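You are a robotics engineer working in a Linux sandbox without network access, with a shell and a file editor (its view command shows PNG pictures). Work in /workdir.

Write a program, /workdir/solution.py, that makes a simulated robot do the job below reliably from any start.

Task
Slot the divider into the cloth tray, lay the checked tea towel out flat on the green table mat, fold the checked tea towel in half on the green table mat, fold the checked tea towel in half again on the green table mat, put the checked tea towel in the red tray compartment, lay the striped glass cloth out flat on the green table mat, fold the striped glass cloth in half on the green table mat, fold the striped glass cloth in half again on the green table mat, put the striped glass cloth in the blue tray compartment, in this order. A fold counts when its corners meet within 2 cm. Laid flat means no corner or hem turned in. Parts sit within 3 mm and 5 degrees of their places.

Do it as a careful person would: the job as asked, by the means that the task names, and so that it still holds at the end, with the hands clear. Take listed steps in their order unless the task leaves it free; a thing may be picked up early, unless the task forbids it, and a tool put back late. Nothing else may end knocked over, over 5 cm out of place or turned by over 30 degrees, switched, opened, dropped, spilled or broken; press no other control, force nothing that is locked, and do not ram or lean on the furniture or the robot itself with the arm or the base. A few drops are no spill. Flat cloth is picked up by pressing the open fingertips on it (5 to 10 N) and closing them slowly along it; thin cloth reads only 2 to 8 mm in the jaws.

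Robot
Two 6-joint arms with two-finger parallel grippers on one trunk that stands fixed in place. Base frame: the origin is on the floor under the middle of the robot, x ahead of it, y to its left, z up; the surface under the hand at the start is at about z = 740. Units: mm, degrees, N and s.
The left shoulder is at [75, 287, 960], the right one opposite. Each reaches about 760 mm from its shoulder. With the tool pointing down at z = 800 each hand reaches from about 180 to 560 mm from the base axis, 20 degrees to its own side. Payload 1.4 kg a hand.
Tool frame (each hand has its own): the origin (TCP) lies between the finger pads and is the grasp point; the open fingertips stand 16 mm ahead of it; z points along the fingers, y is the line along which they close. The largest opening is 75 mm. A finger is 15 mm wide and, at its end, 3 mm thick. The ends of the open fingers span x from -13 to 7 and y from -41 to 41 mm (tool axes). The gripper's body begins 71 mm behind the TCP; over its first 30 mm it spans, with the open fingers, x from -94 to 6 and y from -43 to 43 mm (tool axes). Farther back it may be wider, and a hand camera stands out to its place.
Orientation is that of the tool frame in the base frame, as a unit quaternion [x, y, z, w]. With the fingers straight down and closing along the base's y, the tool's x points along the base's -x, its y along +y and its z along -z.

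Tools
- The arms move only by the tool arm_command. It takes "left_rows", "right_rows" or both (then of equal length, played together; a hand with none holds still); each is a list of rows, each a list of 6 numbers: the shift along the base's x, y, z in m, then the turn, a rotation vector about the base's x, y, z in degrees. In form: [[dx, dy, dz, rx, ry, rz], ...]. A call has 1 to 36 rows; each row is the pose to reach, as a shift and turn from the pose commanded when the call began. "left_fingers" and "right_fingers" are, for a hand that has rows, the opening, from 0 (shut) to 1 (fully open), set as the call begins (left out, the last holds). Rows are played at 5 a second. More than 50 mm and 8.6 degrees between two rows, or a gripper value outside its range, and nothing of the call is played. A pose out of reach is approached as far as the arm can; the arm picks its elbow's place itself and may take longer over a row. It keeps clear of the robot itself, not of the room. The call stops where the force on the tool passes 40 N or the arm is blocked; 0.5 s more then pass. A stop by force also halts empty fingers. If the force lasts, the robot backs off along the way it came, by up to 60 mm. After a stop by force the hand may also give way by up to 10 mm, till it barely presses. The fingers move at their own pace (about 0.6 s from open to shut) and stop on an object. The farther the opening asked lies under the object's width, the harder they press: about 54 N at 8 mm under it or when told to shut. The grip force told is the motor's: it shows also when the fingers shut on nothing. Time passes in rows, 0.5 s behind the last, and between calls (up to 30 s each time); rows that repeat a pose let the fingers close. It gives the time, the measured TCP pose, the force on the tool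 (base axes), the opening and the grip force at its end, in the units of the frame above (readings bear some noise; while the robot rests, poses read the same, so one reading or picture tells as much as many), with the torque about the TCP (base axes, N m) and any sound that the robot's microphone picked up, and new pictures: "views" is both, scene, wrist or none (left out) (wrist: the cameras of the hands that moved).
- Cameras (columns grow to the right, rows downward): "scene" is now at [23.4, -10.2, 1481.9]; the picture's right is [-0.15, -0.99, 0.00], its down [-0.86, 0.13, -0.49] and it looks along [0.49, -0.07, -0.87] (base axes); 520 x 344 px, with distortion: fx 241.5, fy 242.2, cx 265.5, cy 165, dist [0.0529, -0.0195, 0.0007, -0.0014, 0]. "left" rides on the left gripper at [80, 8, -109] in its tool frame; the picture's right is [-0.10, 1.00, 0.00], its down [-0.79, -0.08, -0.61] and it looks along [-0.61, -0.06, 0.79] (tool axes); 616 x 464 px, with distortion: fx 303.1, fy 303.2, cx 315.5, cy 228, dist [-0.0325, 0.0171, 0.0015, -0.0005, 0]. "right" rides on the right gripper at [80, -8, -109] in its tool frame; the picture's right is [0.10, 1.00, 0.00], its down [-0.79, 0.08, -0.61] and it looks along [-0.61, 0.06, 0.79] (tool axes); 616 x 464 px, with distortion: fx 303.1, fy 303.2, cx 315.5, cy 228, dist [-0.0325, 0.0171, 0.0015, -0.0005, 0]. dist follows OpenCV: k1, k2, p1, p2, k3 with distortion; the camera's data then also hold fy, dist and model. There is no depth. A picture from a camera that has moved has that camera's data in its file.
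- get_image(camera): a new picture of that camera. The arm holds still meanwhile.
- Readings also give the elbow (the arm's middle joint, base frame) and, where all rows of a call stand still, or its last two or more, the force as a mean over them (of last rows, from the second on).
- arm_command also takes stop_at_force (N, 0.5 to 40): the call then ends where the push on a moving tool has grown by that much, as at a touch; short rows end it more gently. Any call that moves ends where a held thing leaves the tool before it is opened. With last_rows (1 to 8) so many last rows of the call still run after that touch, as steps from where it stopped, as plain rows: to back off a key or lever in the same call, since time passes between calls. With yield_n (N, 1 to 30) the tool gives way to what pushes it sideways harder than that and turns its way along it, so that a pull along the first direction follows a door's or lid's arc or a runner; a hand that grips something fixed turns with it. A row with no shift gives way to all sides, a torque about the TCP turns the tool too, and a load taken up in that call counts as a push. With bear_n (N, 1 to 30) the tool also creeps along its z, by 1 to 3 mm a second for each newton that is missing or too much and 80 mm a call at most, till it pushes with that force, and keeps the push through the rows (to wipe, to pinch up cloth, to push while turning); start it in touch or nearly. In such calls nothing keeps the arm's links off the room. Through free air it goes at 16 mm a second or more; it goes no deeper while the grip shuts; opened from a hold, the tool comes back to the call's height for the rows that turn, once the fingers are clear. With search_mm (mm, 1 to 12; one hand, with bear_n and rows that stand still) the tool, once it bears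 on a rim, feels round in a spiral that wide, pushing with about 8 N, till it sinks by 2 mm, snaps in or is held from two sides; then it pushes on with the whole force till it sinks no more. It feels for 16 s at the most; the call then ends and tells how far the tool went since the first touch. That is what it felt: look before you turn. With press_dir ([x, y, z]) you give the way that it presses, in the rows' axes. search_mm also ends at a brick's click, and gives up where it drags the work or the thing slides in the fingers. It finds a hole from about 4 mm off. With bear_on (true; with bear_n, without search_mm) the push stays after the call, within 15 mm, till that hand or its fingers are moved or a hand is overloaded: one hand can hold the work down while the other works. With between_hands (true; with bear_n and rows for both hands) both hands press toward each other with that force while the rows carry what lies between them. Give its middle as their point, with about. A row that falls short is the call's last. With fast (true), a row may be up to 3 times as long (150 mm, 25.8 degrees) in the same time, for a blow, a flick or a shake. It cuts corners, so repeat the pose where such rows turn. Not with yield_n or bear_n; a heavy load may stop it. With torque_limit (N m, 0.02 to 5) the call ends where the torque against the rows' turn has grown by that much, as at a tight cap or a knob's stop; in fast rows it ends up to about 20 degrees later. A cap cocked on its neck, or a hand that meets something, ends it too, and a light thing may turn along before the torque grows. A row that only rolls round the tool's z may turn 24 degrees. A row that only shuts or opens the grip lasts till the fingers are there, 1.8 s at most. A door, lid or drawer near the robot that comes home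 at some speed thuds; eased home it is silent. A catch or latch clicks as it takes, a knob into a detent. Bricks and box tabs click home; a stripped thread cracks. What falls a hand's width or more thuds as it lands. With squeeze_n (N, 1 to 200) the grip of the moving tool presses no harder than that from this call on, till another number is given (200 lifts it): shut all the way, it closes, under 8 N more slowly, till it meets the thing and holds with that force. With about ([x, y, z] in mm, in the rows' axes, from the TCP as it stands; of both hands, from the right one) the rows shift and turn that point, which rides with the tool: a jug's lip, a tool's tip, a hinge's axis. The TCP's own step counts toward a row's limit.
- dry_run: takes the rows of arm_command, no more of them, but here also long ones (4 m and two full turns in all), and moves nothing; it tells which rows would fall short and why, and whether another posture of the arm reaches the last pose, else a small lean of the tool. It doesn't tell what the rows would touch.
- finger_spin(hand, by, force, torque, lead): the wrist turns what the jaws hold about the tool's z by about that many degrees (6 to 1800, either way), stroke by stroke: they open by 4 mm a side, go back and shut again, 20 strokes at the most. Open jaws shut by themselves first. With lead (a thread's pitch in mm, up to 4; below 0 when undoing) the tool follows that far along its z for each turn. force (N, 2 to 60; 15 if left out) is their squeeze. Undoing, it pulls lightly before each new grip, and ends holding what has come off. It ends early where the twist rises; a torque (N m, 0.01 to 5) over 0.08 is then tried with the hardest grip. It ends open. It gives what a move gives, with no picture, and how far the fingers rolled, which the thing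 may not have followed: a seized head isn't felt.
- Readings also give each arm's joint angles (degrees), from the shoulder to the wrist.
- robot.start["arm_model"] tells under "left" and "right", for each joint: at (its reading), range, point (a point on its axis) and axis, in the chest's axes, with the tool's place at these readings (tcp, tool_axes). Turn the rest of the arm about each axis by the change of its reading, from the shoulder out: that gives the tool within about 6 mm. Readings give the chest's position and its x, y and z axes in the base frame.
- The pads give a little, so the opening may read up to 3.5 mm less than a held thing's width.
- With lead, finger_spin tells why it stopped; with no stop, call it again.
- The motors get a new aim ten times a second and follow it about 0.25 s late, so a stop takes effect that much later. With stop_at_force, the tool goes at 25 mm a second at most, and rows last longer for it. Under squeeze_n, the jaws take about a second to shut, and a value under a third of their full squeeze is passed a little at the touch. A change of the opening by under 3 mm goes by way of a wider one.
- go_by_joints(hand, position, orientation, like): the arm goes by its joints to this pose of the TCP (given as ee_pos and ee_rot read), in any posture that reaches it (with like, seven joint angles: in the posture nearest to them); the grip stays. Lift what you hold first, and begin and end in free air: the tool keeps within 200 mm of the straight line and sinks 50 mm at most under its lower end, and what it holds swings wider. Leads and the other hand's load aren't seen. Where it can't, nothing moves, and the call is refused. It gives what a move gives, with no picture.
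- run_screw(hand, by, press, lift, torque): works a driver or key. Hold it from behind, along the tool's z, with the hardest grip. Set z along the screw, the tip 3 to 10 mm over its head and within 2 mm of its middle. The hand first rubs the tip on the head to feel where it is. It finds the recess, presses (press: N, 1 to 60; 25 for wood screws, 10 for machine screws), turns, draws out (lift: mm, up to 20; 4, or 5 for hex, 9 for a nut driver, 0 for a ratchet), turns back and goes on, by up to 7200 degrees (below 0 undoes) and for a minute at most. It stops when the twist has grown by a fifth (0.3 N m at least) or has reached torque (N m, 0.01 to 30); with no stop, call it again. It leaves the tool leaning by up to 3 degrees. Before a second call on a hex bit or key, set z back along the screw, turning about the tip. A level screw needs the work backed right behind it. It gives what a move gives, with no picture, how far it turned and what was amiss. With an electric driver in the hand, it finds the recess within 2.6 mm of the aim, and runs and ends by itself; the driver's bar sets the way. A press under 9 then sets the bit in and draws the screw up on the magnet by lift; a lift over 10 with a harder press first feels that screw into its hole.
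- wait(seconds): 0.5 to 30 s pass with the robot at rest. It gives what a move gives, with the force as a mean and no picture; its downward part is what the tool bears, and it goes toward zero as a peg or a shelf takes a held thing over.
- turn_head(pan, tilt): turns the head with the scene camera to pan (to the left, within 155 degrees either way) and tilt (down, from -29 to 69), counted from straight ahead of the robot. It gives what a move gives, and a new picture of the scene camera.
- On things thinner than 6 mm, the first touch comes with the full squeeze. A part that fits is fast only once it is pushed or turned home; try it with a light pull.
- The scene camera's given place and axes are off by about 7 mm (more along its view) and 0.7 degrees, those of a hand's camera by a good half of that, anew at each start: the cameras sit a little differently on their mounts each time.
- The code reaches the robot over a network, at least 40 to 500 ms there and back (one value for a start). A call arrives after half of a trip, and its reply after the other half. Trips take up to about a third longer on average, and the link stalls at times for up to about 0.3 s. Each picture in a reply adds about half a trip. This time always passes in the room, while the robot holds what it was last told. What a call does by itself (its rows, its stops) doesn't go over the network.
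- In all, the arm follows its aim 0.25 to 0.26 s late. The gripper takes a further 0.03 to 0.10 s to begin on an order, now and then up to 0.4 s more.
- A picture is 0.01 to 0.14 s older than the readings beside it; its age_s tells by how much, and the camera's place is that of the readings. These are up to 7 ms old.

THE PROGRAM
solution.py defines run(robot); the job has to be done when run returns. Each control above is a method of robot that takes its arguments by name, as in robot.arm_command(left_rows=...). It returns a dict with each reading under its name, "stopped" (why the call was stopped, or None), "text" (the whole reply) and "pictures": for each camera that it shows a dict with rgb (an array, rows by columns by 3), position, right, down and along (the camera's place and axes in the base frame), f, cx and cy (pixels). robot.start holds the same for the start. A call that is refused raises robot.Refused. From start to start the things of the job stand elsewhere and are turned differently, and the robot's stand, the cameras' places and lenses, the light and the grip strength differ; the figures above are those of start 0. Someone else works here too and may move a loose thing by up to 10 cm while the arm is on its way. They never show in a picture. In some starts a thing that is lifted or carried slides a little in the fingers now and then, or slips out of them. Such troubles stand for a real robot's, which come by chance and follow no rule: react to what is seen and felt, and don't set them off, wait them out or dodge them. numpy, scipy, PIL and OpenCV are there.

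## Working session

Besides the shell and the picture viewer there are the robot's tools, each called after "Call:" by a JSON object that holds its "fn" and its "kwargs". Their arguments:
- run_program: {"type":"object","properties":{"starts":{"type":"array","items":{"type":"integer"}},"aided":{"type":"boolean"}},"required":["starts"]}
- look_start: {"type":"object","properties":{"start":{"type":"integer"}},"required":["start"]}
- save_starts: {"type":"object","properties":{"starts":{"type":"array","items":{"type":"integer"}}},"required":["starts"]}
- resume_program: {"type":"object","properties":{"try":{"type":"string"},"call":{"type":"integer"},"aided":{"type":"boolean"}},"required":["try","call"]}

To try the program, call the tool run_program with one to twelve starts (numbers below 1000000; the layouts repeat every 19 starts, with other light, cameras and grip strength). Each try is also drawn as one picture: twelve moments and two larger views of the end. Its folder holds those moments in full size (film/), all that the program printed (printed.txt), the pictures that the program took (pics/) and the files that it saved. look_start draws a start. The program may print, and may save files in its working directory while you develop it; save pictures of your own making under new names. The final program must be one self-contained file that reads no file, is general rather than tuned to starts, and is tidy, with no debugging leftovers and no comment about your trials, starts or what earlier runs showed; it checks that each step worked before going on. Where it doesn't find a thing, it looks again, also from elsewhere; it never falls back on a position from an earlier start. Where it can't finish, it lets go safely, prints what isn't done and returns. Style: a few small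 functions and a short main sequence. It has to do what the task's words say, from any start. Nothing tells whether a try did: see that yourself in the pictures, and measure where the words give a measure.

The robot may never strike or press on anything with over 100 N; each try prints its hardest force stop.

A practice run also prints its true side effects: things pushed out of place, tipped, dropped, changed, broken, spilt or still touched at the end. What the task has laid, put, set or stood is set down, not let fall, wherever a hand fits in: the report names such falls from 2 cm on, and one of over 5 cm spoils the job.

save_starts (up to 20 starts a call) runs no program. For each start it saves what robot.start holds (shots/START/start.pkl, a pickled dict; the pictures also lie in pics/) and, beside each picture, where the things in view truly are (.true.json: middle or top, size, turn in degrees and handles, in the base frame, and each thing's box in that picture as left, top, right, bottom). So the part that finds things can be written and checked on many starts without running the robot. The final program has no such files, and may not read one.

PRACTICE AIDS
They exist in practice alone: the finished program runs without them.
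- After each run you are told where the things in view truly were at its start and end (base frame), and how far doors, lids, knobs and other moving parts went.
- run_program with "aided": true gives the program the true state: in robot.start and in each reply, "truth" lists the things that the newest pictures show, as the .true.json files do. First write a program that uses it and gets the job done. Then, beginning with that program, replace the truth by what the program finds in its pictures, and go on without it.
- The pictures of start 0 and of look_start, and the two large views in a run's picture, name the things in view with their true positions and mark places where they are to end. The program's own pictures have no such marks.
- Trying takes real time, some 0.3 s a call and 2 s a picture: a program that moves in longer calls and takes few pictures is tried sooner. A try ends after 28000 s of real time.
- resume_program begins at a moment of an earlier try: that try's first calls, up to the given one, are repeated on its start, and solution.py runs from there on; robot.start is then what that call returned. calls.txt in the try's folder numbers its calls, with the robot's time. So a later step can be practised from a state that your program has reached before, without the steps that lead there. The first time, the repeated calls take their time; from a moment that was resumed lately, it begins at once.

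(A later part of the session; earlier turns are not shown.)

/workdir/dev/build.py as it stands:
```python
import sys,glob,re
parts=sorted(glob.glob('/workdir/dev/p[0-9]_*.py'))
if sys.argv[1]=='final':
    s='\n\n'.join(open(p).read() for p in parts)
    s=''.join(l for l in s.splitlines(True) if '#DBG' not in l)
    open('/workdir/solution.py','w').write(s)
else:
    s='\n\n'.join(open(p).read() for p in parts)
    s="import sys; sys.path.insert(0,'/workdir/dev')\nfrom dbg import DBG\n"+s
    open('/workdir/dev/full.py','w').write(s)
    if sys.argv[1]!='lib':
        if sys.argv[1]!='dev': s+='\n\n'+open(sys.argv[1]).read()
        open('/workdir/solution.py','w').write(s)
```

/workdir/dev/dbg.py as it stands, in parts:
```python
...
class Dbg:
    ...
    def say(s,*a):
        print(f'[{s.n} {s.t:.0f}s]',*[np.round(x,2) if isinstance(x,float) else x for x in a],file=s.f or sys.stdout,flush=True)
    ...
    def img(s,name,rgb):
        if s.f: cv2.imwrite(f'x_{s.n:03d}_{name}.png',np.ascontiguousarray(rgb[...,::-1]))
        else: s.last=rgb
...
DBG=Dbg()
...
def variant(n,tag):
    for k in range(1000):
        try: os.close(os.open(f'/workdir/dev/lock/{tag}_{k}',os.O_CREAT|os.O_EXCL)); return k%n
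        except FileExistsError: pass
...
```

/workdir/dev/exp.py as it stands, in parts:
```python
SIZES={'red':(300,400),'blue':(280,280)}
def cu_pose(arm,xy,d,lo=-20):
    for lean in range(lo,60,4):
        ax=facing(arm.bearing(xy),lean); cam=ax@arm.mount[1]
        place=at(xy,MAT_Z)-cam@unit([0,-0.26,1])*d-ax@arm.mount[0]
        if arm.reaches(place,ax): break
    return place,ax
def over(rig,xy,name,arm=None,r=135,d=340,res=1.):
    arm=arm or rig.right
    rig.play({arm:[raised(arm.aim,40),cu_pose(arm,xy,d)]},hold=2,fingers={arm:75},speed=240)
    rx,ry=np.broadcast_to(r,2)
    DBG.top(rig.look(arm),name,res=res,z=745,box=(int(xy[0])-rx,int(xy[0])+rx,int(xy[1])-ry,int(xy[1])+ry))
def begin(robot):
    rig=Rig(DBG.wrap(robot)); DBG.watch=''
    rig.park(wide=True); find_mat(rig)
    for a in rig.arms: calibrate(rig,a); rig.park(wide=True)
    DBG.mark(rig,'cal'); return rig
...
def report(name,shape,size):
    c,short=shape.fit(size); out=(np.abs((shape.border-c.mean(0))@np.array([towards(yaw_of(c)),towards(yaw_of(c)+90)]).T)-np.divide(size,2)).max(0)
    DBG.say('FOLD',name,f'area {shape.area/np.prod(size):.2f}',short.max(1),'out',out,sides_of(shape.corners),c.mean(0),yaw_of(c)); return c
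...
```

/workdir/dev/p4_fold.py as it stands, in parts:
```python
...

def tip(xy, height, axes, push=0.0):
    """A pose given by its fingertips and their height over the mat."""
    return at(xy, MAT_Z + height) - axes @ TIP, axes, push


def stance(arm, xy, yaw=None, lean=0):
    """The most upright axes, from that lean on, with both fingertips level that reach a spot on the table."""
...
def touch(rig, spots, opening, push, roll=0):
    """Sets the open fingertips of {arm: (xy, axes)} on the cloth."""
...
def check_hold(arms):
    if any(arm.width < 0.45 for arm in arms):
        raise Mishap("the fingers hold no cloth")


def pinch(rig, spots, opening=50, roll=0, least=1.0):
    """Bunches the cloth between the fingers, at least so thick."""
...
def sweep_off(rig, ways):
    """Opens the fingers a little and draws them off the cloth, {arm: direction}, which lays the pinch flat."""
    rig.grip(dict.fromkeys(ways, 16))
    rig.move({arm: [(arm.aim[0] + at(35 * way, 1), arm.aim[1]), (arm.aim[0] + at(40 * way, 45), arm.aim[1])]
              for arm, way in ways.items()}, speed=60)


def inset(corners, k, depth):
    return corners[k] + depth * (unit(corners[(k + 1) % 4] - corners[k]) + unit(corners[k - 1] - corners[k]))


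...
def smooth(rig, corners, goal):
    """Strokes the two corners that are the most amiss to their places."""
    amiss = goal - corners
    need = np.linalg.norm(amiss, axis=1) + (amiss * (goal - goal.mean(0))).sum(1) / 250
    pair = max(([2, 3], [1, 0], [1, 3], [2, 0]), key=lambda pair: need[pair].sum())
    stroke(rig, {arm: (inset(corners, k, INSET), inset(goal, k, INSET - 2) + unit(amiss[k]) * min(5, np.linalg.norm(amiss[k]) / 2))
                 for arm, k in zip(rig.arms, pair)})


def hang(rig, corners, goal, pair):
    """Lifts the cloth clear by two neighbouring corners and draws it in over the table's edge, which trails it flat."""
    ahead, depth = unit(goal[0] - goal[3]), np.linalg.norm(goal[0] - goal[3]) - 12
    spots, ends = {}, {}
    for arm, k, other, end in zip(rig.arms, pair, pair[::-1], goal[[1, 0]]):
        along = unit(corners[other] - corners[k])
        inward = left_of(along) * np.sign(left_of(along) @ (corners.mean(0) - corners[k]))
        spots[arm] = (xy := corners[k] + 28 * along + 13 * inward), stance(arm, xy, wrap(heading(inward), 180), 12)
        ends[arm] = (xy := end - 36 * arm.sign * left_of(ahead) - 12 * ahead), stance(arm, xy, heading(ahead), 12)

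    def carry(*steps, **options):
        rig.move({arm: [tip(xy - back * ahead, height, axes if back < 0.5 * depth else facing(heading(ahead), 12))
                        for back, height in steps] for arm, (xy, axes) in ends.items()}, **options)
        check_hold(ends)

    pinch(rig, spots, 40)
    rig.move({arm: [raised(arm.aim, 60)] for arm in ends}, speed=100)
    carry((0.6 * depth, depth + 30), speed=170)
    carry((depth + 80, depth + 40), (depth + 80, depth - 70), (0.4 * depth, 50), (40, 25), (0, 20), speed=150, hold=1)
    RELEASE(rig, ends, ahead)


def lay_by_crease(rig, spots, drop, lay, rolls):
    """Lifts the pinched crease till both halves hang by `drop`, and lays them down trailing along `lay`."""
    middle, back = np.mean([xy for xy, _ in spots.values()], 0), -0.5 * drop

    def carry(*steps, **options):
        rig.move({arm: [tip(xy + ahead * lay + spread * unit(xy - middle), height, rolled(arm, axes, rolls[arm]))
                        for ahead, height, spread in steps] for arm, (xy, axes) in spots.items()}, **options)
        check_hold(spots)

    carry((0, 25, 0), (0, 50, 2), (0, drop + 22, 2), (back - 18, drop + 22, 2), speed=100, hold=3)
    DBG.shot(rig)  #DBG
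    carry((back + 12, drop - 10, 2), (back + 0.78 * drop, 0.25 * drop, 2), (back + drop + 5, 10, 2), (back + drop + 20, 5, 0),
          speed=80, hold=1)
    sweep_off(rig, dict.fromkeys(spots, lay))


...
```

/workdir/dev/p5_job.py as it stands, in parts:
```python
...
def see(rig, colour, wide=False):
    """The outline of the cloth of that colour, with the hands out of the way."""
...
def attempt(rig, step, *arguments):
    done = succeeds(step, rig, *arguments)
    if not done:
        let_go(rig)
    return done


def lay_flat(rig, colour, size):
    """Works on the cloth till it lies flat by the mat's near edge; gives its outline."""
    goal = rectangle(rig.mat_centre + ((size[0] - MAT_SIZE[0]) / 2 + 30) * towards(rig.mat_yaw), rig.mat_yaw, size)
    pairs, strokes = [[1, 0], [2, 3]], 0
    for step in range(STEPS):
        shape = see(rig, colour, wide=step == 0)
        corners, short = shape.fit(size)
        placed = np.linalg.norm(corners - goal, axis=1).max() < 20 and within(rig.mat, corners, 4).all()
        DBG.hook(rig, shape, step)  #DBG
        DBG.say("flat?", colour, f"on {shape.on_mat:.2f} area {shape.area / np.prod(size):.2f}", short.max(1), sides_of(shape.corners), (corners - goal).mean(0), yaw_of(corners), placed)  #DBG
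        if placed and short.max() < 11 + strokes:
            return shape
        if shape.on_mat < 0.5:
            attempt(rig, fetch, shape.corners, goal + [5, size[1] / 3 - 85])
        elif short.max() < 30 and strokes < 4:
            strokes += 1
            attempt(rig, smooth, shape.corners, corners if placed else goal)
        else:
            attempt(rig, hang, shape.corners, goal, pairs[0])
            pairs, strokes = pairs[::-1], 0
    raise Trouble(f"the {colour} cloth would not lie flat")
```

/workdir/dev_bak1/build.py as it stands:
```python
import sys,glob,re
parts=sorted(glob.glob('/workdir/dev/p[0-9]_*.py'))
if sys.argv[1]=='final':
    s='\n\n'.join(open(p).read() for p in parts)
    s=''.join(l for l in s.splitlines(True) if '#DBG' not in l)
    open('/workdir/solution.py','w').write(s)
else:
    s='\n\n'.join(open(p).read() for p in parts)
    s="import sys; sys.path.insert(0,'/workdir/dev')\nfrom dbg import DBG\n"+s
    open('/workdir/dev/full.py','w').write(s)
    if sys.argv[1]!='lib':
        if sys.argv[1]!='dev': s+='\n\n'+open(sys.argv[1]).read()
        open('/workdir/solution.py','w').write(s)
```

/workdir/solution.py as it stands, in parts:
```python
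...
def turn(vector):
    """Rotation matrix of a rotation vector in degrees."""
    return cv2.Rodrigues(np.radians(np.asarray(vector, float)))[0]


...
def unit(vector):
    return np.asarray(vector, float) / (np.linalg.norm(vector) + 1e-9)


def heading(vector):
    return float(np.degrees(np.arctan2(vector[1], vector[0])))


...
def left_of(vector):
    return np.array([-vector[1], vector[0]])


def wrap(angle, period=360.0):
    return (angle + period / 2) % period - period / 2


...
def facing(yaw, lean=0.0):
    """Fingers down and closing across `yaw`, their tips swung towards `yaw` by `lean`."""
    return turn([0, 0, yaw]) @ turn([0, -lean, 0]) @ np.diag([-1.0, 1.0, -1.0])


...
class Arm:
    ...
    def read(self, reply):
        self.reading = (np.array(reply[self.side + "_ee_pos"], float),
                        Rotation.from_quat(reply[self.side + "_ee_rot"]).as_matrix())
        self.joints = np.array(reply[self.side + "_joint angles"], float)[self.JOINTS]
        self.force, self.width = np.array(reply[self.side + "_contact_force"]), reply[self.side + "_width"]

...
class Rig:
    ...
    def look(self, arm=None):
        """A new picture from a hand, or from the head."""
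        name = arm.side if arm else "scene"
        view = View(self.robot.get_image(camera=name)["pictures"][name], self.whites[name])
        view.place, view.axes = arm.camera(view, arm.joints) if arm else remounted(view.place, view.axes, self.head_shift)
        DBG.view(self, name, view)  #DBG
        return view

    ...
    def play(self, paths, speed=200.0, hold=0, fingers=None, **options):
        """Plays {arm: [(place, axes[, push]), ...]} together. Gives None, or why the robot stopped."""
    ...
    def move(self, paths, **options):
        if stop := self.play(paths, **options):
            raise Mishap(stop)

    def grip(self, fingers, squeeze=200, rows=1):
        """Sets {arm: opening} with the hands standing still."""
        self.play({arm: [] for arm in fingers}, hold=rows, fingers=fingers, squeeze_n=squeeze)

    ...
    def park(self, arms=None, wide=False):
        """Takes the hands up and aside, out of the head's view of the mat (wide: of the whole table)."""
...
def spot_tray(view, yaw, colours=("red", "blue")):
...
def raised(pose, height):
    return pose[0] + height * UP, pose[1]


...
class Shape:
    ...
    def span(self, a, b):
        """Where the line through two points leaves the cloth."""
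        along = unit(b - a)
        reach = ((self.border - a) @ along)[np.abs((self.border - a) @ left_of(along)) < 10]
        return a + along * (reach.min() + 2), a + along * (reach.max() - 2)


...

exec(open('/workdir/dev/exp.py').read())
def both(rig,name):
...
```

```bash
cd /workdir; cp -r dev dev_bak2; python3 - <<'E'
import re
p='dev/p4_fold.py'; s=open(p).read()
s=s.replace("inset(corners, k, INSET), inset(goal, k, INSET - 2)","inset(corners, k, 14), inset(goal, k, 12)")
a=s.index("def hang("); b=s.index("def lay_by_crease(")
s=s[:a]+'''def hang(rig, corners, goal, pair):
    """Lifts the cloth clear by two neighbouring corners and trails it down flat; by the far ones, in over the table's edge."""
    ahead, depth = unit(goal[0] - goal[3]), np.linalg.norm(goal[0] - goal[3]) - 12
    spots, ends = {}, {}
    for arm, k, other in zip(rig.arms, pair, pair[::-1]):
        along = unit(corners[other] - corners[k])
        inward = left_of(along) * np.sign(left_of(along) @ (corners.mean(0) - corners[k]))
        spots[arm] = (xy := corners[k] + 28 * along + 13 * inward), stance(arm, xy, wrap(heading(inward), 180), 12)
        ends[arm] = (xy := goal[k] - 36 * arm.sign * left_of(ahead) - 12 * ahead), stance(arm, xy, heading(ahead), 12)

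    def carry(*steps, **options):
        rig.move({arm: [tip(xy - back * ahead, height, axes if back < 0.5 * depth else facing(heading(ahead), 12))
                        for back, height in steps] for arm, (xy, axes) in ends.items()}, **options)
        check_hold(ends)

    pinch(rig, spots, 40)
    rig.move({arm: [raised(arm.aim, 60)] for arm in ends}, speed=100)
    if pair == FAR:
        carry((0.6 * depth, depth + 30), speed=170)
        carry((depth + 80, depth + 40), (depth + 80, depth - 70), (0.4 * depth, 50), (40, 25), (0, 20), speed=150, hold=1)
    else:
        carry((-0.5 * depth, depth + 30), speed=170)
        carry((-depth - 30, depth + 20), (-depth, depth - 20), (-0.4 * depth, 50), (-40, 25), (0, 20), speed=150, hold=1)
    rig.move({arm: [tip(xy, 1, axes, 5)] for arm, (xy, axes) in ends.items()}, speed=50, hold=1)
    rig.move({arm: [tip(xy + 10 * arm.sign * left_of(ahead), 1, axes, 5)] for arm, (xy, axes) in ends.items()},
             speed=90, hold=3, fingers=dict.fromkeys(ends, 50), squeeze_n=200)


'''+s[b:]
s=s.replace("def tip(xy,","FAR, NEAR = [1, 0], [2, 3]                          # pairs of corners, the left one first\n\n\ndef tip(xy,",1)
s=s.replace("([2, 3], [1, 0], [1, 3], [2, 0])","(NEAR, FAR, [1, 3], [2, 0])")
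open(p,'w').write(s)
p='dev/p5_job.py'; s=open(p).read()
s=s.replace("pairs, strokes = [[1, 0], [2, 3]], 0","pairs, strokes = [FAR, NEAR], 0").replace("range(STEPS)","range(14)")
s=s.replace("goal + [5, size[1] / 3 - 85])","goal + [0.18 * (goal.mean(0) - shape.middle)[0], size[1] / 3 - 90])")
open(p,'w').write(s)
E
cat > dev/e15.py <<'E'
exec(open('/workdir/dev/exp.py').read())
def both(rig,name):
    DBG.img(name,np.hstack([rig.look(a).rgb[0:400,130:500] for a in rig.arms]+[cv2.resize(rig.look().rgb[75:205,215:338],(378,400),interpolation=cv2.INTER_CUBIC)]))
def tilted(axes,lay,a): return turn(a*np.r_[left_of(lay),0])@axes
def fold2(rig,shape,size,V):
    L,R=rig.arms
    ends=shape.span(shape.corners[1:3].mean(0),shape.corners[[0,3]].mean(0)); along=unit(ends[1]-ends[0]); lay=-left_of(along)
    depth,lean=(24,24) if size[1]>180 else (18,38)
    spots={arm:(xy:=end+arm.sign*depth*along,stance(arm,xy,heading(arm.sign*along),lean)) for arm,end in zip(rig.arms,ends)}
    drop=size[0]/2-28; back=-.5*drop; sp=[2,2,7][V]; T=[0,1,1][V]
    touch(rig,spots,72,[7,7,10][V])
    rig.grip({L:0,R:0},squeeze=6,rows=8); rig.grip({L:0,R:0},squeeze=50); both(rig,'b_pinch')
    def carry(*steps,**k): rig.move({h:[tip(xy+ah*lay-h.sign*s*along,z,tilted(ax,lay,t*T)) for ah,z,s,t in steps] for h,(xy,ax) in spots.items()},**k)
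    carry((0,25,0,0),(0,50,sp,0),(0,drop+22,sp,0),speed=100,hold=3); both(rig,'b_hang')
    carry((back-18,drop+22,sp,22),speed=100,hold=2)
    carry((back+12,drop-10,sp,22),(back+.39*drop+6,.62*drop-5,sp,28),speed=80,hold=1); both(rig,'b_mid')
    carry((back+.78*drop,.25*drop,sp,35),(back+drop+5,10+3*T,sp,45),(back+drop+20,5+4*T,0,45),speed=80,hold=1); both(rig,'b_end')
    sweep_off(rig,dict.fromkeys(spots,lay))
def corner_cu(rig,xy,name):
    L=rig.left; rig.play({L:[raised(L.aim,40),cu_pose(L,xy,170,10)]},hold=2,fingers={L:75},speed=240)
    DBG.top(rig.look(L),name,res=.45,z=744,box=(int(xy[0])-60,int(xy[0])+60,int(xy[1])-60,int(xy[1])+60))
@guarded
def run(robot):
    V=DBG.variant(3,'k'); rig=begin(robot); L,R=rig.arms; DBG.say('VARIANT',V)
    for n,colour in enumerate(('red','blue')):
        size=SIZES[colour]
        shape=lay_flat(rig,colour,size)
        attempt(rig,fold_sideways,shape,size); size=size[0],size[1]/2
        shape=see(rig,colour); q=report('half',shape,size); over(rig,q.mean(0),'half',L,(175,135),420,1.3)
        rig.park()
        attempt(rig,fold2,shape,size,V); size=size[0]/2,size[1]
        shape=see(rig,colour); q=report('quarter',shape,size); over(rig,q.mean(0),'quarter'); rig.park(); corner_cu(rig,inset(q,1,15),'corner')
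        rig.park(wide=True); tray=spot_tray(rig.look(),0,('red','blue')[n:])
        attempt(rig,put,shape.corners,tray,colour,'EA'[n])
    rig.park(wide=True)
E
python3 dev/build.py dev/e15.py; python3 -m pyflakes solution.py 2>/dev/null | head
```

```text
(no output)
```

Call:
{"fn": "run_program", "kwargs": {"starts": [123,124,125,126,127,128]}}

```text
start 123: the program ran to its end; ended at 782 s after 376 calls; force stops 0; side effects: none; picture: runs/039_start123/film.png
truly, at the start (base frame, mm): cloth tray middle [559.0, -422.0, 760.0], turned -90.0 degrees; tray divider middle [475.0, -267.0, 766.0], turned 0.0 degrees; checked tea towel middle [607.0, 301.0, 754.0]; green table mat top [575.0, -30.0, 741.0], turned -90.0 degrees; red tray compartment top [657.0, -421.0, 746.0], turned -90.0 degrees; striped glass cloth middle [398.0, 305.0, 750.0]; blue tray compartment top [461.0, -422.0, 746.0], turned -90.0 degrees; lemon curd jar middle [385.0, -660.0, 766.0], turned -90.0 degrees; plum jam jar middle [375.0, -755.0, 766.0], turned -90.0 degrees; shortbread box middle [505.0, -660.0, 756.0], turned 3.0 degrees; fudge box middle [490.0, -750.0, 755.0], turned -4.0 degrees
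truly, at the end (base frame, mm): cloth tray middle [556.0, -440.0, 760.0], turned -89.0 degrees; tray divider middle [431.0, -242.0, 748.0], turned 4.0 degrees; checked tea towel middle [484.0, -414.0, 760.0]; green table mat top [575.0, -30.0, 741.0], turned -90.0 degrees; red tray compartment top [654.0, -438.0, 746.0], turned -89.0 degrees; striped glass cloth middle [435.0, -430.0, 764.0]; blue tray compartment top [458.0, -441.0, 746.0], turned -89.0 degrees; lemon curd jar middle [385.0, -660.0, 766.0], turned -90.0 degrees; plum jam jar middle [375.0, -755.0, 766.0], turned -90.0 degrees; shortbread box middle [505.0, -660.0, 756.0], turned 3.0 degrees; fudge box middle [490.0, -750.0, 755.0], turned -4.0 degrees
truly, parts that move: brown carton left wall turns from 90 (shut) to 0 (open) degrees: 2 at the start, 2 to 2 on the way, 2 at the end; brown carton left top flap turns from 90 (shut) to 0 (open) degrees: 0 at the start, 0 to 0 on the way, 0 at the end
hang: stopped in row 9 (right hand): the held thing left the tool; the commanded pose is now the measured one
hang: the fingers catch too little cloth
hang: the fingers catch too little cloth
hang: the fingers catch too little cloth
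put: the fingers catch too little cloth

start 124: the program ran to its end; ended at 578 s after 243 calls; force stops 0; side effects: none; picture: runs/039_start124/film.png
truly, at the start (base frame, mm): cloth tray middle [544.0, -428.0, 760.0], turned -89.0 degrees; tray divider middle [487.0, -263.0, 766.0], turned 3.0 degrees; checked tea towel middle [607.0, 301.0, 754.0]; green table mat top [575.0, -30.0, 741.0], turned -90.0 degrees; red tray compartment top [642.0, -427.0, 746.0], turned -89.0 degrees; striped glass cloth middle [397.0, 305.0, 750.0]; blue tray compartment top [446.0, -430.0, 746.0], turned -89.0 degrees; lemon curd jar middle [385.0, -660.0, 766.0], turned -90.0 degrees; plum jam jar middle [375.0, -755.0, 766.0], turned -90.0 degrees; shortbread box middle [505.0, -660.0, 756.0], turned 3.0 degrees
truly, at the end (base frame, mm): cloth tray middle [544.0, -435.0, 760.0], turned -90.0 degrees; tray divider middle [488.0, -277.0, 747.0], turned 0.0 degrees; checked tea towel middle [642.0, -437.0, 754.0]; green table mat top [575.0, -30.0, 741.0], turned -90.0 degrees; red tray compartment top [642.0, -435.0, 746.0], turned -90.0 degrees; striped glass cloth middle [449.0, -421.0, 751.0]; blue tray compartment top [446.0, -434.0, 746.0], turned -90.0 degrees; lemon curd jar middle [385.0, -660.0, 766.0], turned -90.0 degrees; plum jam jar middle [375.0, -755.0, 766.0], turned -90.0 degrees; shortbread box middle [505.0, -660.0, 756.0], turned 3.0 degrees; fudge box middle [490.0, -750.0, 755.0], turned -4.0 degrees
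truly, parts that move: brown carton left top flap turns from 90 (shut) to 0 (open) degrees: 0 at the start, 0 to 0 on the way, 0 at the end; brown carton left wall turns from 90 (shut) to 0 (open) degrees: 2 at the start, 2 to 2 on the way, 2 at the end; brown carton left bottom flap turns from 90 (shut) to 0 (open) degrees: 0 at the start, 0 to 0 on the way, 0 at the end

start 125: the program ran to its end; ended at 760 s after 363 calls; force stops 1, the hardest at 40 N; side effects: none; picture: runs/039_start125/film.png
truly, at the start (base frame, mm): cloth tray middle [507.0, -418.0, 760.0], turned -91.0 degrees; tray divider middle [485.0, -262.0, 766.0], turned 2.0 degrees; checked tea towel middle [607.0, 301.0, 754.0]; green table mat top [575.0, -30.0, 741.0], turned -90.0 degrees; red tray compartment top [605.0, -419.0, 746.0], turned -91.0 degrees; striped glass cloth middle [398.0, 305.0, 750.0]; blue tray compartment top [409.0, -417.0, 746.0], turned -91.0 degrees; lemon curd jar middle [385.0, -660.0, 766.0], turned -90.0 degrees; plum jam jar middle [375.0, -755.0, 766.0], turned -90.0 degrees; shortbread box middle [505.0, -660.0, 756.0], turned 3.0 degrees; fudge box middle [490.0, -750.0, 755.0], turned -4.0 degrees
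truly, at the end (base frame, mm): cloth tray middle [508.0, -428.0, 760.0], turned -90.0 degrees; tray divider middle [496.0, -277.0, 747.0], turned 0.0 degrees; checked tea towel middle [599.0, -419.0, 759.0]; green table mat top [575.0, -30.0, 741.0], turned -90.0 degrees; red tray compartment top [606.0, -428.0, 746.0], turned -90.0 degrees; striped glass cloth middle [397.0, -370.0, 761.0]; blue tray compartment top [410.0, -429.0, 746.0], turned -90.0 degrees; lemon curd jar middle [385.0, -660.0, 766.0], turned -90.0 degrees; plum jam jar middle [375.0, -755.0, 766.0], turned -90.0 degrees; shortbread box middle [505.0, -660.0, 756.0], turned 3.0 degrees; fudge box middle [490.0, -750.0, 755.0], turned -4.0 degrees
truly, parts that move: brown carton left top flap turns from 90 (shut) to 0 (open) degrees: 0 at the start, 0 to 0 on the way, 0 at the end; brown carton left wall turns from 90 (shut) to 0 (open) degrees: 2 at the start, 2 to 2 on the way, 2 at the end; brown carton left bottom flap turns from 90 (shut) to 0 (open) degrees: 0 at the start, 0 to 0 on the way, 0 at the end
hang: the fingers catch too little cloth
hang: the fingers catch too little cloth
hang: the fingers catch too little cloth
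hang: the fingers catch too little cloth

start 126: the program ran to its end; ended at 421 s after 227 calls; force stops 0; side effects: striped cloth is still touched; picture: runs/039_start126/film.png
truly, at the start (base frame, mm): cloth tray middle [505.0, -430.0, 760.0], turned -90.0 degrees; tray divider middle [456.0, -270.0, 766.0], turned 3.0 degrees; checked tea towel middle [607.0, 301.0, 754.0]; green table mat top [575.0, -30.0, 741.0], turned -90.0 degrees; red tray compartment top [603.0, -430.0, 746.0], turned -90.0 degrees; striped glass cloth middle [398.0, 305.0, 750.0]; blue tray compartment top [407.0, -430.0, 746.0], turned -90.0 degrees; lemon curd jar middle [385.0, -660.0, 766.0], turned -90.0 degrees; plum jam jar middle [375.0, -755.0, 766.0], turned -90.0 degrees; shortbread box middle [505.0, -660.0, 756.0], turned 3.0 degrees; fudge box middle [490.0, -750.0, 755.0], turned -4.0 degrees
truly, at the end (base frame, mm): cloth tray middle [505.0, -430.0, 760.0], turned -90.0 degrees; tray divider middle [456.0, -270.0, 766.0], turned 3.0 degrees; checked tea towel middle [604.0, -426.0, 754.0]; green table mat top [575.0, -30.0, 741.0], turned -90.0 degrees; red tray compartment top [603.0, -430.0, 746.0], turned -90.0 degrees; striped glass cloth middle [222.0, -521.0, 868.0]; blue tray compartment top [407.0, -430.0, 746.0], turned -90.0 degrees; lemon curd jar middle [385.0, -660.0, 766.0], turned -90.0 degrees; plum jam jar middle [375.0, -755.0, 766.0], turned -90.0 degrees; shortbread box middle [505.0, -660.0, 756.0], turned 3.0 degrees; fudge box middle [490.0, -750.0, 755.0], turned -4.0 degrees
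truly, parts that move: brown carton left top flap turns from 90 (shut) to 0 (open) degrees: 0 at the start, 0 to 0 on the way, 0 at the end; brown carton left wall turns from 90 (shut) to 0 (open) degrees: 2 at the start, 2 to 2 on the way, 2 at the end

start 127: the program ran to its end; ended at 476 s after 244 calls; force stops 0; side effects: none; picture: runs/039_start127/film.png
truly, at the start (base frame, mm): cloth tray middle [534.0, -419.0, 760.0], turned -91.0 degrees; tray divider middle [475.0, -267.0, 766.0], turned 0.0 degrees; checked tea towel middle [607.0, 301.0, 754.0]; green table mat top [575.0, -30.0, 741.0], turned -90.0 degrees; red tray compartment top [632.0, -420.0, 746.0], turned -91.0 degrees; striped glass cloth middle [398.0, 305.0, 750.0]; blue tray compartment top [436.0, -418.0, 746.0], turned -91.0 degrees; lemon curd jar middle [385.0, -660.0, 766.0], turned -90.0 degrees; plum jam jar middle [375.0, -755.0, 766.0], turned -90.0 degrees; shortbread box middle [505.0, -660.0, 756.0], turned 3.0 degrees; fudge box middle [490.0, -750.0, 755.0], turned -4.0 degrees
truly, at the end (base frame, mm): cloth tray middle [534.0, -419.0, 760.0], turned -91.0 degrees; tray divider middle [477.0, -279.0, 766.0], turned -1.0 degrees; checked tea towel middle [623.0, -408.0, 756.0]; green table mat top [575.0, -30.0, 741.0], turned -90.0 degrees; red tray compartment top [632.0, -420.0, 746.0], turned -91.0 degrees; striped glass cloth middle [424.0, -402.0, 753.0]; blue tray compartment top [436.0, -418.0, 746.0], turned -91.0 degrees; lemon curd jar middle [385.0, -660.0, 766.0], turned -90.0 degrees; plum jam jar middle [375.0, -755.0, 766.0], turned -90.0 degrees; shortbread box middle [505.0, -660.0, 756.0], turned 3.0 degrees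; fudge box middle [490.0, -750.0, 755.0], turned -4.0 degrees
truly, parts that move: brown carton left top flap turns from 90 (shut) to 0 (open) degrees: 0 at the start, 0 to 0 on the way, 0 at the end; brown carton left wall turns from 90 (shut) to 0 (open) degrees: 2 at the start, 2 to 2 on the way, 2 at the end; brown carton front top flap turns from 90 (shut) to 0 (open) degrees: 0 at the start, 0 to 0 on the way, 0 at the end; brown carton left bottom flap turns from 90 (shut) to 0 (open) degrees: 0 at the start, 0 to 0 on the way, 0 at the end

start 128: the program ran to its end; ended at 533 s after 266 calls; force stops 0; side effects: none; picture: runs/039_start128/film.png
truly, at the start (base frame, mm): cloth tray middle [529.0, -422.0, 760.0], turned -92.0 degrees; tray divider middle [475.0, -267.0, 766.0], turned 0.0 degrees; checked tea towel middle [607.0, 301.0, 754.0]; green table mat top [575.0, -30.0, 741.0], turned -90.0 degrees; red tray compartment top [627.0, -425.0, 746.0], turned -92.0 degrees; striped glass cloth middle [398.0, 305.0, 750.0]; blue tray compartment top [431.0, -419.0, 746.0], turned -92.0 degrees; lemon curd jar middle [385.0, -660.0, 766.0], turned -90.0 degrees; plum jam jar middle [375.0, -755.0, 766.0], turned -90.0 degrees; shortbread box middle [505.0, -660.0, 756.0], turned 3.0 degrees; fudge box middle [490.0, -750.0, 755.0], turned -4.0 degrees
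truly, at the end (base frame, mm): cloth tray middle [529.0, -422.0, 760.0], turned -92.0 degrees; tray divider middle [475.0, -279.0, 766.0], turned -2.0 degrees; checked tea towel middle [632.0, -416.0, 756.0]; green table mat top [575.0, -30.0, 741.0], turned -90.0 degrees; red tray compartment top [627.0, -425.0, 746.0], turned -92.0 degrees; striped glass cloth middle [426.0, -407.0, 752.0]; blue tray compartment top [431.0, -419.0, 746.0], turned -92.0 degrees; lemon curd jar middle [385.0, -660.0, 766.0], turned -90.0 degrees; plum jam jar middle [375.0, -755.0, 766.0], turned -90.0 degrees; shortbread box middle [505.0, -660.0, 756.0], turned 3.0 degrees; fudge box middle [490.0, -750.0, 755.0], turned -4.0 degrees
truly, parts that move: brown carton left top flap turns from 90 (shut) to 0 (open) degrees: 0 at the start, 0 to 0 on the way, 0 at the end; brown carton left wall turns from 90 (shut) to 0 (open) degrees: 2 at the start, 2 to 2 on the way, 2 at the end; brown carton front top flap turns from 90 (shut) to 0 (open) degrees: 0 at the start, 0 to 0 on the way, 0 at the end; brown carton left bottom flap turns from 90 (shut) to 0 (open) degrees: 0 at the start, 0 to 0 on the way, 0 at the end
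hang: a spot on the cloth is out of reach
```

```bash
cd /workdir; for d in runs/039*; do echo $d; grep -E 'VARIANT|flat\?|FOLD|PUT|MISHAP|CRASH' $d/log.txt | cut -c1-170; done; python3 dev/rows.py 039 'half|quarter|corner' 0.95
```

```text
runs/039_start123
[53 64s] VARIANT 1
[55 66s] flat? red on 0.00 area 0.30 [248.  120.3 182.4 248. ] [159.9 145.  211.1 202.1] [193.1 237.9] -1.95 False
[64 91s] flat? red on 0.98 area 0.86 [58.7  0.6 50.1 58.7] [409.1 309.2 346.2 226.4] [-11.7 -51.1] -19.48 False
[71 110s] MISHAP hang stopped in row 9 (right hand): the held thing left the tool; the commanded pose is now the measured one
[77 120s] flat? red on 1.00 area 0.72 [ 73.6 105.6 105.6  42.1] [302.8 192.  388.4 311.7] [-13.2 -13.4] 0.4 True
[89 150s] flat? red on 1.00 area 0.85 [70.1 57.5  9.  21.1] [417.5 241.7 390.  326.4] [-23.7  -6.9] 0.27 False
[101 179s] MISHAP hang the fingers catch too little cloth
[104 183s] flat? red on 1.00 area 0.85 [70.7 70.7 15.2 15.2] [424.  228.3 384.  306.9] [-26.1  -6. ] -0.75 False
[116 214s] flat? red on 1.00 area 0.98 [37.7 -1.3  9.5  9.5] [417.4 305.1 395.5 308.2] [-24.9  -5.5] -0.21 False
[128 241s] MISHAP hang the fingers catch too little cloth
[131 246s] flat? red on 1.00 area 0.98 [32.1  3.9 16.  20. ] [426.2 300.2 387.1 285.4] [-26.4  -4.1] 1.06 False
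[149 286s] flat? red on 1.00 area 0.92 [41.7 13.5 13.5 13. ] [390.1 298.2 385.3 286.1] [-27.7 -15.8] 0.27 False
[161 312s] MISHAP hang the fingers catch too little cloth
[164 316s] flat? red on 1.00 area 0.92 [39.7 11.7 29.5 29.5] [400.2 298.3 343.  281.6] [-28.6 -14.8] -0.24 False
[176 347s] flat? red on 1.00 area 1.03 [16.7  1.  28.7 28.7] [399.3 306.9 412.2 262.4] [-22.1  -6.5] -1.96 False
[183 361s] flat? red on 1.00 area 1.03 [ 7.3  1.4 12.6  7.3] [403.6 307.  405.5 302.1] [-4.5 -9.9] 0.79 True
[190 374s] flat? red on 1.00 area 1.03 [ 6.3  3.8 13.5  6.3] [400.3 309.4 392.  298.2] [ -4.  -11.6] 0.14 True
[197 387s] flat? red on 1.00 area 1.03 [ 5.4  2.4 12.4  5.4] [394.1 308.  396.  296.1] [ -3.5 -12.4] -0.6 True
[215 435s] FOLD half area 1.10 [-0.9  5.8  5.8  5. ] out [18.8  7.3] [210.6 306.  201.9 301.3] [470.7 -87.6] 6.69
[243 480s] FOLD quarter area 1.43 [ 8.8  8.8 16.6  8.3] out [54.2 58. ] [286.7 135.1 255.5 248. ] [ 453.5 -119.9] -0.15
[250 495s] PUT E [ 447.3 -230. ] [ 659.7 -542.9] 39 231.07
[262 521s] MISHAP put the fingers catch too little cloth
[265 526s] flat? blue on 0.02 area 0.54 [93.4 90.4 50.8 93.4] [238.9 168.8 227.1 182.4] [-31.6 305. ] -4.39 False
[274 551s] flat? blue on 0.98 area 0.97 [33.6  8.9 10.3 33.6] [239.5 284.  285.9 280. ] [39.1 70.7] -34.98 False
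[286 586s] flat? blue on 1.00 area 0.95 [57.4  2.  12.6 57.4] [216.9 282.1 293.1 270.9] [ -2.2 -24.9] -3.44 False
[298 615s] flat? blue on 1.00 area 0.95 [17.  16.5 26.  17. ] [272.  274.  248.8 271.5] [-27.1   1.7] 2.72 False
[305 629s] flat? blue on 1.00 area 1.02 [ 7.3 11.4 13.2 13.2] [277.2 280.1 265.2 276.1] [ 2.3 -6.9] 0.07 True
[312 640s] flat? blue on 1.00 area 1.02 [7.3 2.7 8.4 8.4] [285.6 288.2 271.8 278.1] [-1.  -8.1] -0.27 True
[330 686s] FOLD half area 1.06 [3.5 6.9 6.9 4.9] out [ 6.1 16. ] [146.3 277.2 135.2 267.7] [463.9 -69.6] 7.36
[358 735s] FOLD quarter area 1.13 [10.2 10.2  4.9  6.5] out [20.1 11.1] [127.7 128.1 151.4 127.3] [418.8 -72.3] 4.89
[365 749s] PUT A [ 426.  -125.5] [ 457.1 -480.8] 0 99.57
runs/039_start124
[53 83s] VARIANT 2
[55 84s] flat? red on 0.00 area 0.28 [252.5 126.2 184.9 252.5] [154.5 138.2 201.3 198.5] [194.3 237.2] -1.75 False
[64 112s] flat? red on 1.00 area 0.68 [79.4 88.3 88.3 64.3] [324.2 262.4 334.8 233.8] [-15.2   9.9] -4.1 False
[76 150s] flat? red on 1.00 area 1.01 [13.4  4.5 13.3 14.4] [378.  303.3 398.  302.3] [-1.4 -7.9] -1.28 True
[83 166s] flat? red on 1.00 area 1.02 [ 8.1  3.5 12.5 12.5] [400.5 301.4 398.  295.7] [-2.3 -8.5] -1.31 True
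[90 180s] flat? red on 1.00 area 1.03 [6.9 3.8 6.8 8.2] [400.4 301.1 396.2 306.1] [-3.  -8.5] -1.64 True
[108 238s] FOLD half area 1.03 [11.8  6.8  6.8 11.8] out [18.1  2.4] [192.  310.7 195.  299.3] [489.8 -89.9] -3.22
[136 299s] FOLD quarter area 1.12 [ 5.3  2.8 17.6 17.6] out [10.5 13.6] [205.3 150.7 205.6 135.3] [427.2 -87.7] -3.85
[143 316s] PUT E [ 434.5 -170.5] [ 649.8 -484.7] 30 165.46
[158 359s] flat? blue on 0.00 area 0.53 [101.7 101.7  61.   89.8] [217.3 171.2 234.5 179.1] [-30.5 363.1] -0.64 False
[167 386s] flat? blue on 1.00 area 0.86 [10.6  4.9 66.9 66.9] [278.1 288.8 218.9 257.1] [-0.6 54. ] -11.91 False
[179 423s] flat? blue on 1.00 area 1.02 [5.3 2.4 8.9 8.9] [278.5 285.5 290.9 277. ] [ 2.3 -2.8] -1.7 True
[197 473s] FOLD half area 1.09 [1.3 1.5 5.7 6.4] out [8.8 7.7] [147.9 279.8 136.5 295.9] [469.7 -64. ] 6.65
[225 530s] FOLD quarter area 1.20 [4.1 4.1 2.2 2.2] out [11.7 14. ] [170.1 142.1 143.4 150. ] [439.4 -71. ] 4.2
[232 546s] PUT A [ 445.2 -131.4] [ 447.4 -463.3] 0 116.74
runs/039_start125
[53 66s] VARIANT 0
[55 68s] flat? red on 0.00 area 0.30 [200.7 125.1 220.9 220.9] [174.  164.4 160.6 198.1] [109.1 234.3] 9.93 False
[64 94s] flat? red on 0.99 area 0.84 [48.9 11.8 46.3 46.8] [387.3 303.6 333.8 244.2] [-14.4 -43.2] -17.61 False
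[76 123s] MISHAP hang the fingers catch too little cloth
[81 130s] flat? red on 0.99 area 0.87 [38.4 25.1 42.2 42.2] [367.6 306.6 361.9 237.5] [ -9.8 -26.5] -22.92 False
[93 161s] flat? red on 0.98 area 0.90 [40.3 40.3 20.  33.7] [380.1 258.5 393.6 263.4] [-27.4 -26.7] -4.1 False
[105 183s] MISHAP hang the fingers catch too little cloth
[110 189s] flat? red on 0.98 area 0.90 [16.5 25.4 44.7 44.7] [403.6 260.8 400.8 242.2] [-54.5 -23.3] -4.38 False
[122 220s] flat? red on 1.00 area 0.88 [44.6 17.6 17.6 44.6] [399.6 268.2 385.3 259.8] [-33.2  -1.1] 2.27 False
[134 254s] flat? red on 0.99 area 0.91 [45.3 19.7 20.6 45.3] [363.3 280.5 435.2 254.7] [ 18.6 -18.1] 3.54 False
[146 284s] MISHAP hang the fingers catch too little cloth
[149 288s] flat? red on 1.00 area 0.91 [30.3 17.7 17.7 30.3] [376.6 280.  391.4 271.9] [ 8.6 -0.2] 1.61 True
[161 322s] flat? red on 0.98 area 0.99 [30.5  2.5 22.  30.5] [356.1 306.  416.5 268.3] [  8.9 -26. ] 1.38 False
[173 351s] MISHAP hang the fingers catch too little cloth
[176 355s] flat? red on 0.99 area 1.00 [20.8  9.5 21.7 21.7] [384.3 302.2 371.4 295.6] [ -1.1 -14.7] -0.15 True
[183 367s] flat? red on 0.98 area 1.04 [21.4  3.5 14.3 21.4] [393.  303.8 390.  294.4] [ -4.  -18.7] -0.21 False
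[190 380s] flat? red on 0.99 area 1.04 [18.1  1.1 16.7 18.1] [385.3 302.3 399.  294.1] [ -5.9 -12.7] -2.32 False
[197 393s] flat? red on 0.99 area 1.04 [11.4  1.  11.7 11.7] [393.5 301.1 405.9 304.5] [  2.9 -11.4] 1.3 True
[215 441s] FOLD half area 1.07 [12.   5.9  7.7 12. ] out [13.7  6.8] [192.7 295.7 196.7 298.6] [487.8 -71.5] 8.64
[243 491s] FOLD quarter area 1.16 [14.   1.4 12.  14. ] out [15.6 18.1] [191.2 151.6 202.8 156.5] [424.6 -81.3] 13.59
[250 505s] PUT E [ 449.6 -147.3] [ 607. -486.] 27 156.98
[271 553s] flat? blue on 0.03 area 0.58 [46.8 98.2 98.2 80.3] [248.8 176.  225.1 177.9] [-88.9 320.3] 7.44 False
[280 577s] flat? blue on 0.99 area 0.89 [19.8  6.7 43.6 43.6] [271.2 282.7 256.6 230.3] [13.9 58.9] -20.74 False
[292 612s] flat? blue on 1.00 area 1.01 [8.4 4.7 9.  9. ] [278.5 274.6 280.5 280.9] [  9.8 -11.6] 2.62 False
[299 624s] flat? blue on 1.00 area 1.03 [8.2 1.9 6.3 8.2] [272.5 282.2 287.  272.8] [ 0.4 -4.2] -1.23 True
[317 668s] FOLD half area 1.08 [-0.7  1.8  8.6  8.6] out [8.6 7.2] [152.2 289.  136.2 277.4] [468.9 -70.1] 7.74
[345 718s] FOLD quarter area 1.15 [ 6.4 21.6 21.6  6.4] out [11.6 28.3] [151.1 117.  139.1 144.7] [409.1 -80.8] 18.68
[352 733s] PUT A [ 419.8 -126.6] [ 406.  -459.6] 0 105.11
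runs/039_start126
[53 60s] VARIANT 2
[55 61s] flat? red on 0.00 area 0.30 [245.7 120.9 181.7 245.7] [159.  140.2 200.9 193.5] [194.5 239. ] -2.45 False
[64 85s] flat? red on 1.00 area 0.71 [96.8 42.1 60.4 96.8] [345.9 261.2 347.9 214.4] [-24.  -66.4] -6.35 False
[76 118s] flat? red on 1.00 area 1.00 [7.4 7.4 5.7 5.7] [384.2 302.5 401.5 298.6] [  4.  -17.4] -1.12 False
[83 131s] flat? red on 1.00 area 1.01 [6.7 6.3 6.2 6.7] [396.9 304.7 391.2 306.7] [-0.2 -2.8] 1.84 True
[101 176s] FOLD half area 1.07 [-0.2  5.7  6.6  6.6] out [18.   6.5] [205.4 300.1 202.7 286.1] [468.2 -74.6] 10.41
[129 218s] FOLD quarter area 1.11 [3.7 4.9 4.9 4.3] out [12.3  9. ] [197.  152.5 193.6 165.4] [446.7 -80.4] 7.53
[136 232s] PUT E [ 461.4 -157.6] [ 600.2 -491. ] 24 155.28
[151 266s] flat? blue on 0.00 area 0.52 [106.8  87.5  51.6 106.8] [225.2 178.9 221.5 176.8] [-30.7 302.5] -6.33 False
[160 290s] flat? blue on 1.00 area 0.98 [ 5.9  6.7 38.4 38.4] [281.9 281.  251.  277.5] [ 5.5 57.4] -15.6 False
[172 323s] flat? blue on 1.00 area 1.00 [10.5  4.9  9.4 10.5] [267.1 277.1 288.1 282. ] [ 0.2 -2.8] -4.67 True
[190 365s] FOLD half area 1.06 [2.7 4.3 6.7 6.7] out [10.6  5. ] [144.5 273.7 129.  292.1] [470.1 -84.4] -2.23
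[227 421s] CRASH Traceback (most recent call last):
runs/039_start127
[53 63s] VARIANT 0
[55 64s] flat? red on 0.00 area 0.31 [201.1 120.6 215.8 215.8] [178.8 165.2 161.4 194. ] [104.2 239.1] 7.88 False
[64 89s] flat? red on 1.00 area 0.80 [55.4 37.4 33.8 55.4] [345.2 308.6 361.7 225.2] [ -6.6 -18.6] -22.56 False
[76 123s] flat? red on 1.00 area 0.99 [13.9  5.3 14.7 14.7] [370.7 310.3 396.  289.9] [  5.9 -17.8] -1.9 False
[83 137s] flat? red on 1.00 area 0.99 [ 9.8  9.2 10.  10.3] [385.2 292.2 386.1 303.4] [-2.9 -4.7] 2.34 True
[101 183s] FOLD half area 1.04 [7.5 7.5 9.  9. ] out [11.9  6.8] [185.1 298.4 191.7 306.2] [477.4 -61.8] 10.32
[129 232s] FOLD quarter area 1.16 [7.8 4.1 7.1 7.8] out [15.8  8. ] [173.8 170.4 208.5 157.4] [417.3 -76.9] 6.07
[136 246s] PUT E [ 436.  -150.8] [ 633.  -470.1] 30 151.15
[151 282s] flat? blue on 0.01 area 0.54 [106.7 106.7  53.4  78.1] [235.3 167.  221.1 184.7] [-28.2 353.8] -5.58 False
[166 318s] flat? blue on 0.97 area 0.99 [17.1  8.9  8.9 17.1] [267.7 274.8 281.8 283.1] [ 8.6 78.9] -21.1 False
[173 332s] flat? blue on 1.00 area 1.00 [16.6  6.7  7.8 16.6] [270.  279.8 286.9 282.2] [-8.4  6.1] 1.92 True
[180 344s] flat? blue on 1.00 area 1.01 [6.4 2.8 9.3 9.3] [283.7 284.  274.3 278.6] [-7.1 -1. ] 0.66 True
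[198 388s] FOLD half area 1.00 [16.4 10.9 10.9 16.4] out [6.2 3.9] [127.5 278.5 133.2 276.5] [474.2 -65.1] 6.53
[226 435s] FOLD quarter area 1.20 [ 7.   7.  10.1 10.1] out [19.  24.2] [163.4 136.3 148.9 128.2] [417.3 -77.3] -6.48
[233 449s] PUT A [ 411.3 -134.2] [ 432.2 -450.8] 0 116.12
runs/039_start128
[53 66s] VARIANT 1
[55 67s] flat? red on 0.00 area 0.30 [204.1 122.  219.4 219.4] [176.3 166.4 158.  191. ] [104.5 236.1] 7.96 False
[64 92s] flat? red on 1.00 area 0.81 [45.3 50.2 46.2 45.3] [336.7 309.1 348.7 230.4] [-9.  -6.9] -22.29 False
[76 128s] flat? red on 1.00 area 0.98 [10.3 14.9 13.1 10.7] [388.9 277.  404.5 298.4] [18.9 -5.3] -8.5 False
[83 140s] flat? red on 1.00 area 1.02 [8.9 3.7 9.9 9.9] [391.6 302.5 405.7 301.6] [-0.4 -5.3] -1.78 True
[101 190s] FOLD half area 1.04 [14.1  5.6  4.9 14.1] out [12.  5.] [186.4 299.1 213.  295.7] [496.  -80.1] -1.35
[129 235s] FOLD quarter area 1.16 [3.8 1.8 2.8 3.8] out [13.8 15.3] [195.6 148.9 196.1 164.7] [467.6 -81.8] -2.19
[136 250s] PUT E [ 472.1 -159.7] [ 637.2 -483.5] 27 155.83
[151 287s] flat? blue on 0.01 area 0.54 [94.  89.5 49.3 94. ] [236.2 176.1 223.4 184.2] [-30.8 306.4] -4.35 False
[160 312s] flat? blue on 0.98 area 0.99 [34.   5.9  5.9 34. ] [242.  280.5 283.6 285.4] [32.3 65.2] -33.87 False
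[160 312s] MISHAP hang a spot on the cloth is out of reach
[163 315s] flat? blue on 0.98 area 0.99 [34.1  6.   8.  34.1] [247.6 280.9 282.8 279.7] [32.1 65.2] -33.87 False
[181 357s] flat? blue on 0.98 area 0.98 [17.3 14.3 20.4 20.4] [271.1 265.2 267.6 276.3] [-37.3   5.2] 3.01 False
[188 372s] flat? blue on 1.00 area 1.02 [ 6.9  5.  14.4 14.4] [280.5 280.  271.9 271.7] [-0.4 -5.6] -3.82 True
[195 383s] flat? blue on 1.00 area 1.02 [8.8 4.2 7.2 8.8] [277.1 281.5 276.7 278.5] [-3.6 -8.3] -3.82 False
[202 398s] flat? blue on 1.00 area 1.02 [5.6 5.5 7.4 6.1] [274.2 279.7 283.3 275.4] [ 2.9 -8.6] -0.79 True
[220 446s] FOLD half area 1.03 [ 6.9  4.9 10.1 10.1] out [11.6  5.6] [136.1 276.4 136.  266.5] [488.  -83.6] 4.29
[248 492s] FOLD quarter area 1.09 [2.5 5.  5.  2.3] out [ 8.4 11. ] [160.5 138.7 140.  141.2] [454.7 -87.1] 7.25
[255 507s] PUT A [ 460.  -143.1] [ 436.6 -453.3] 0 110.23
(1412, 1536)
```

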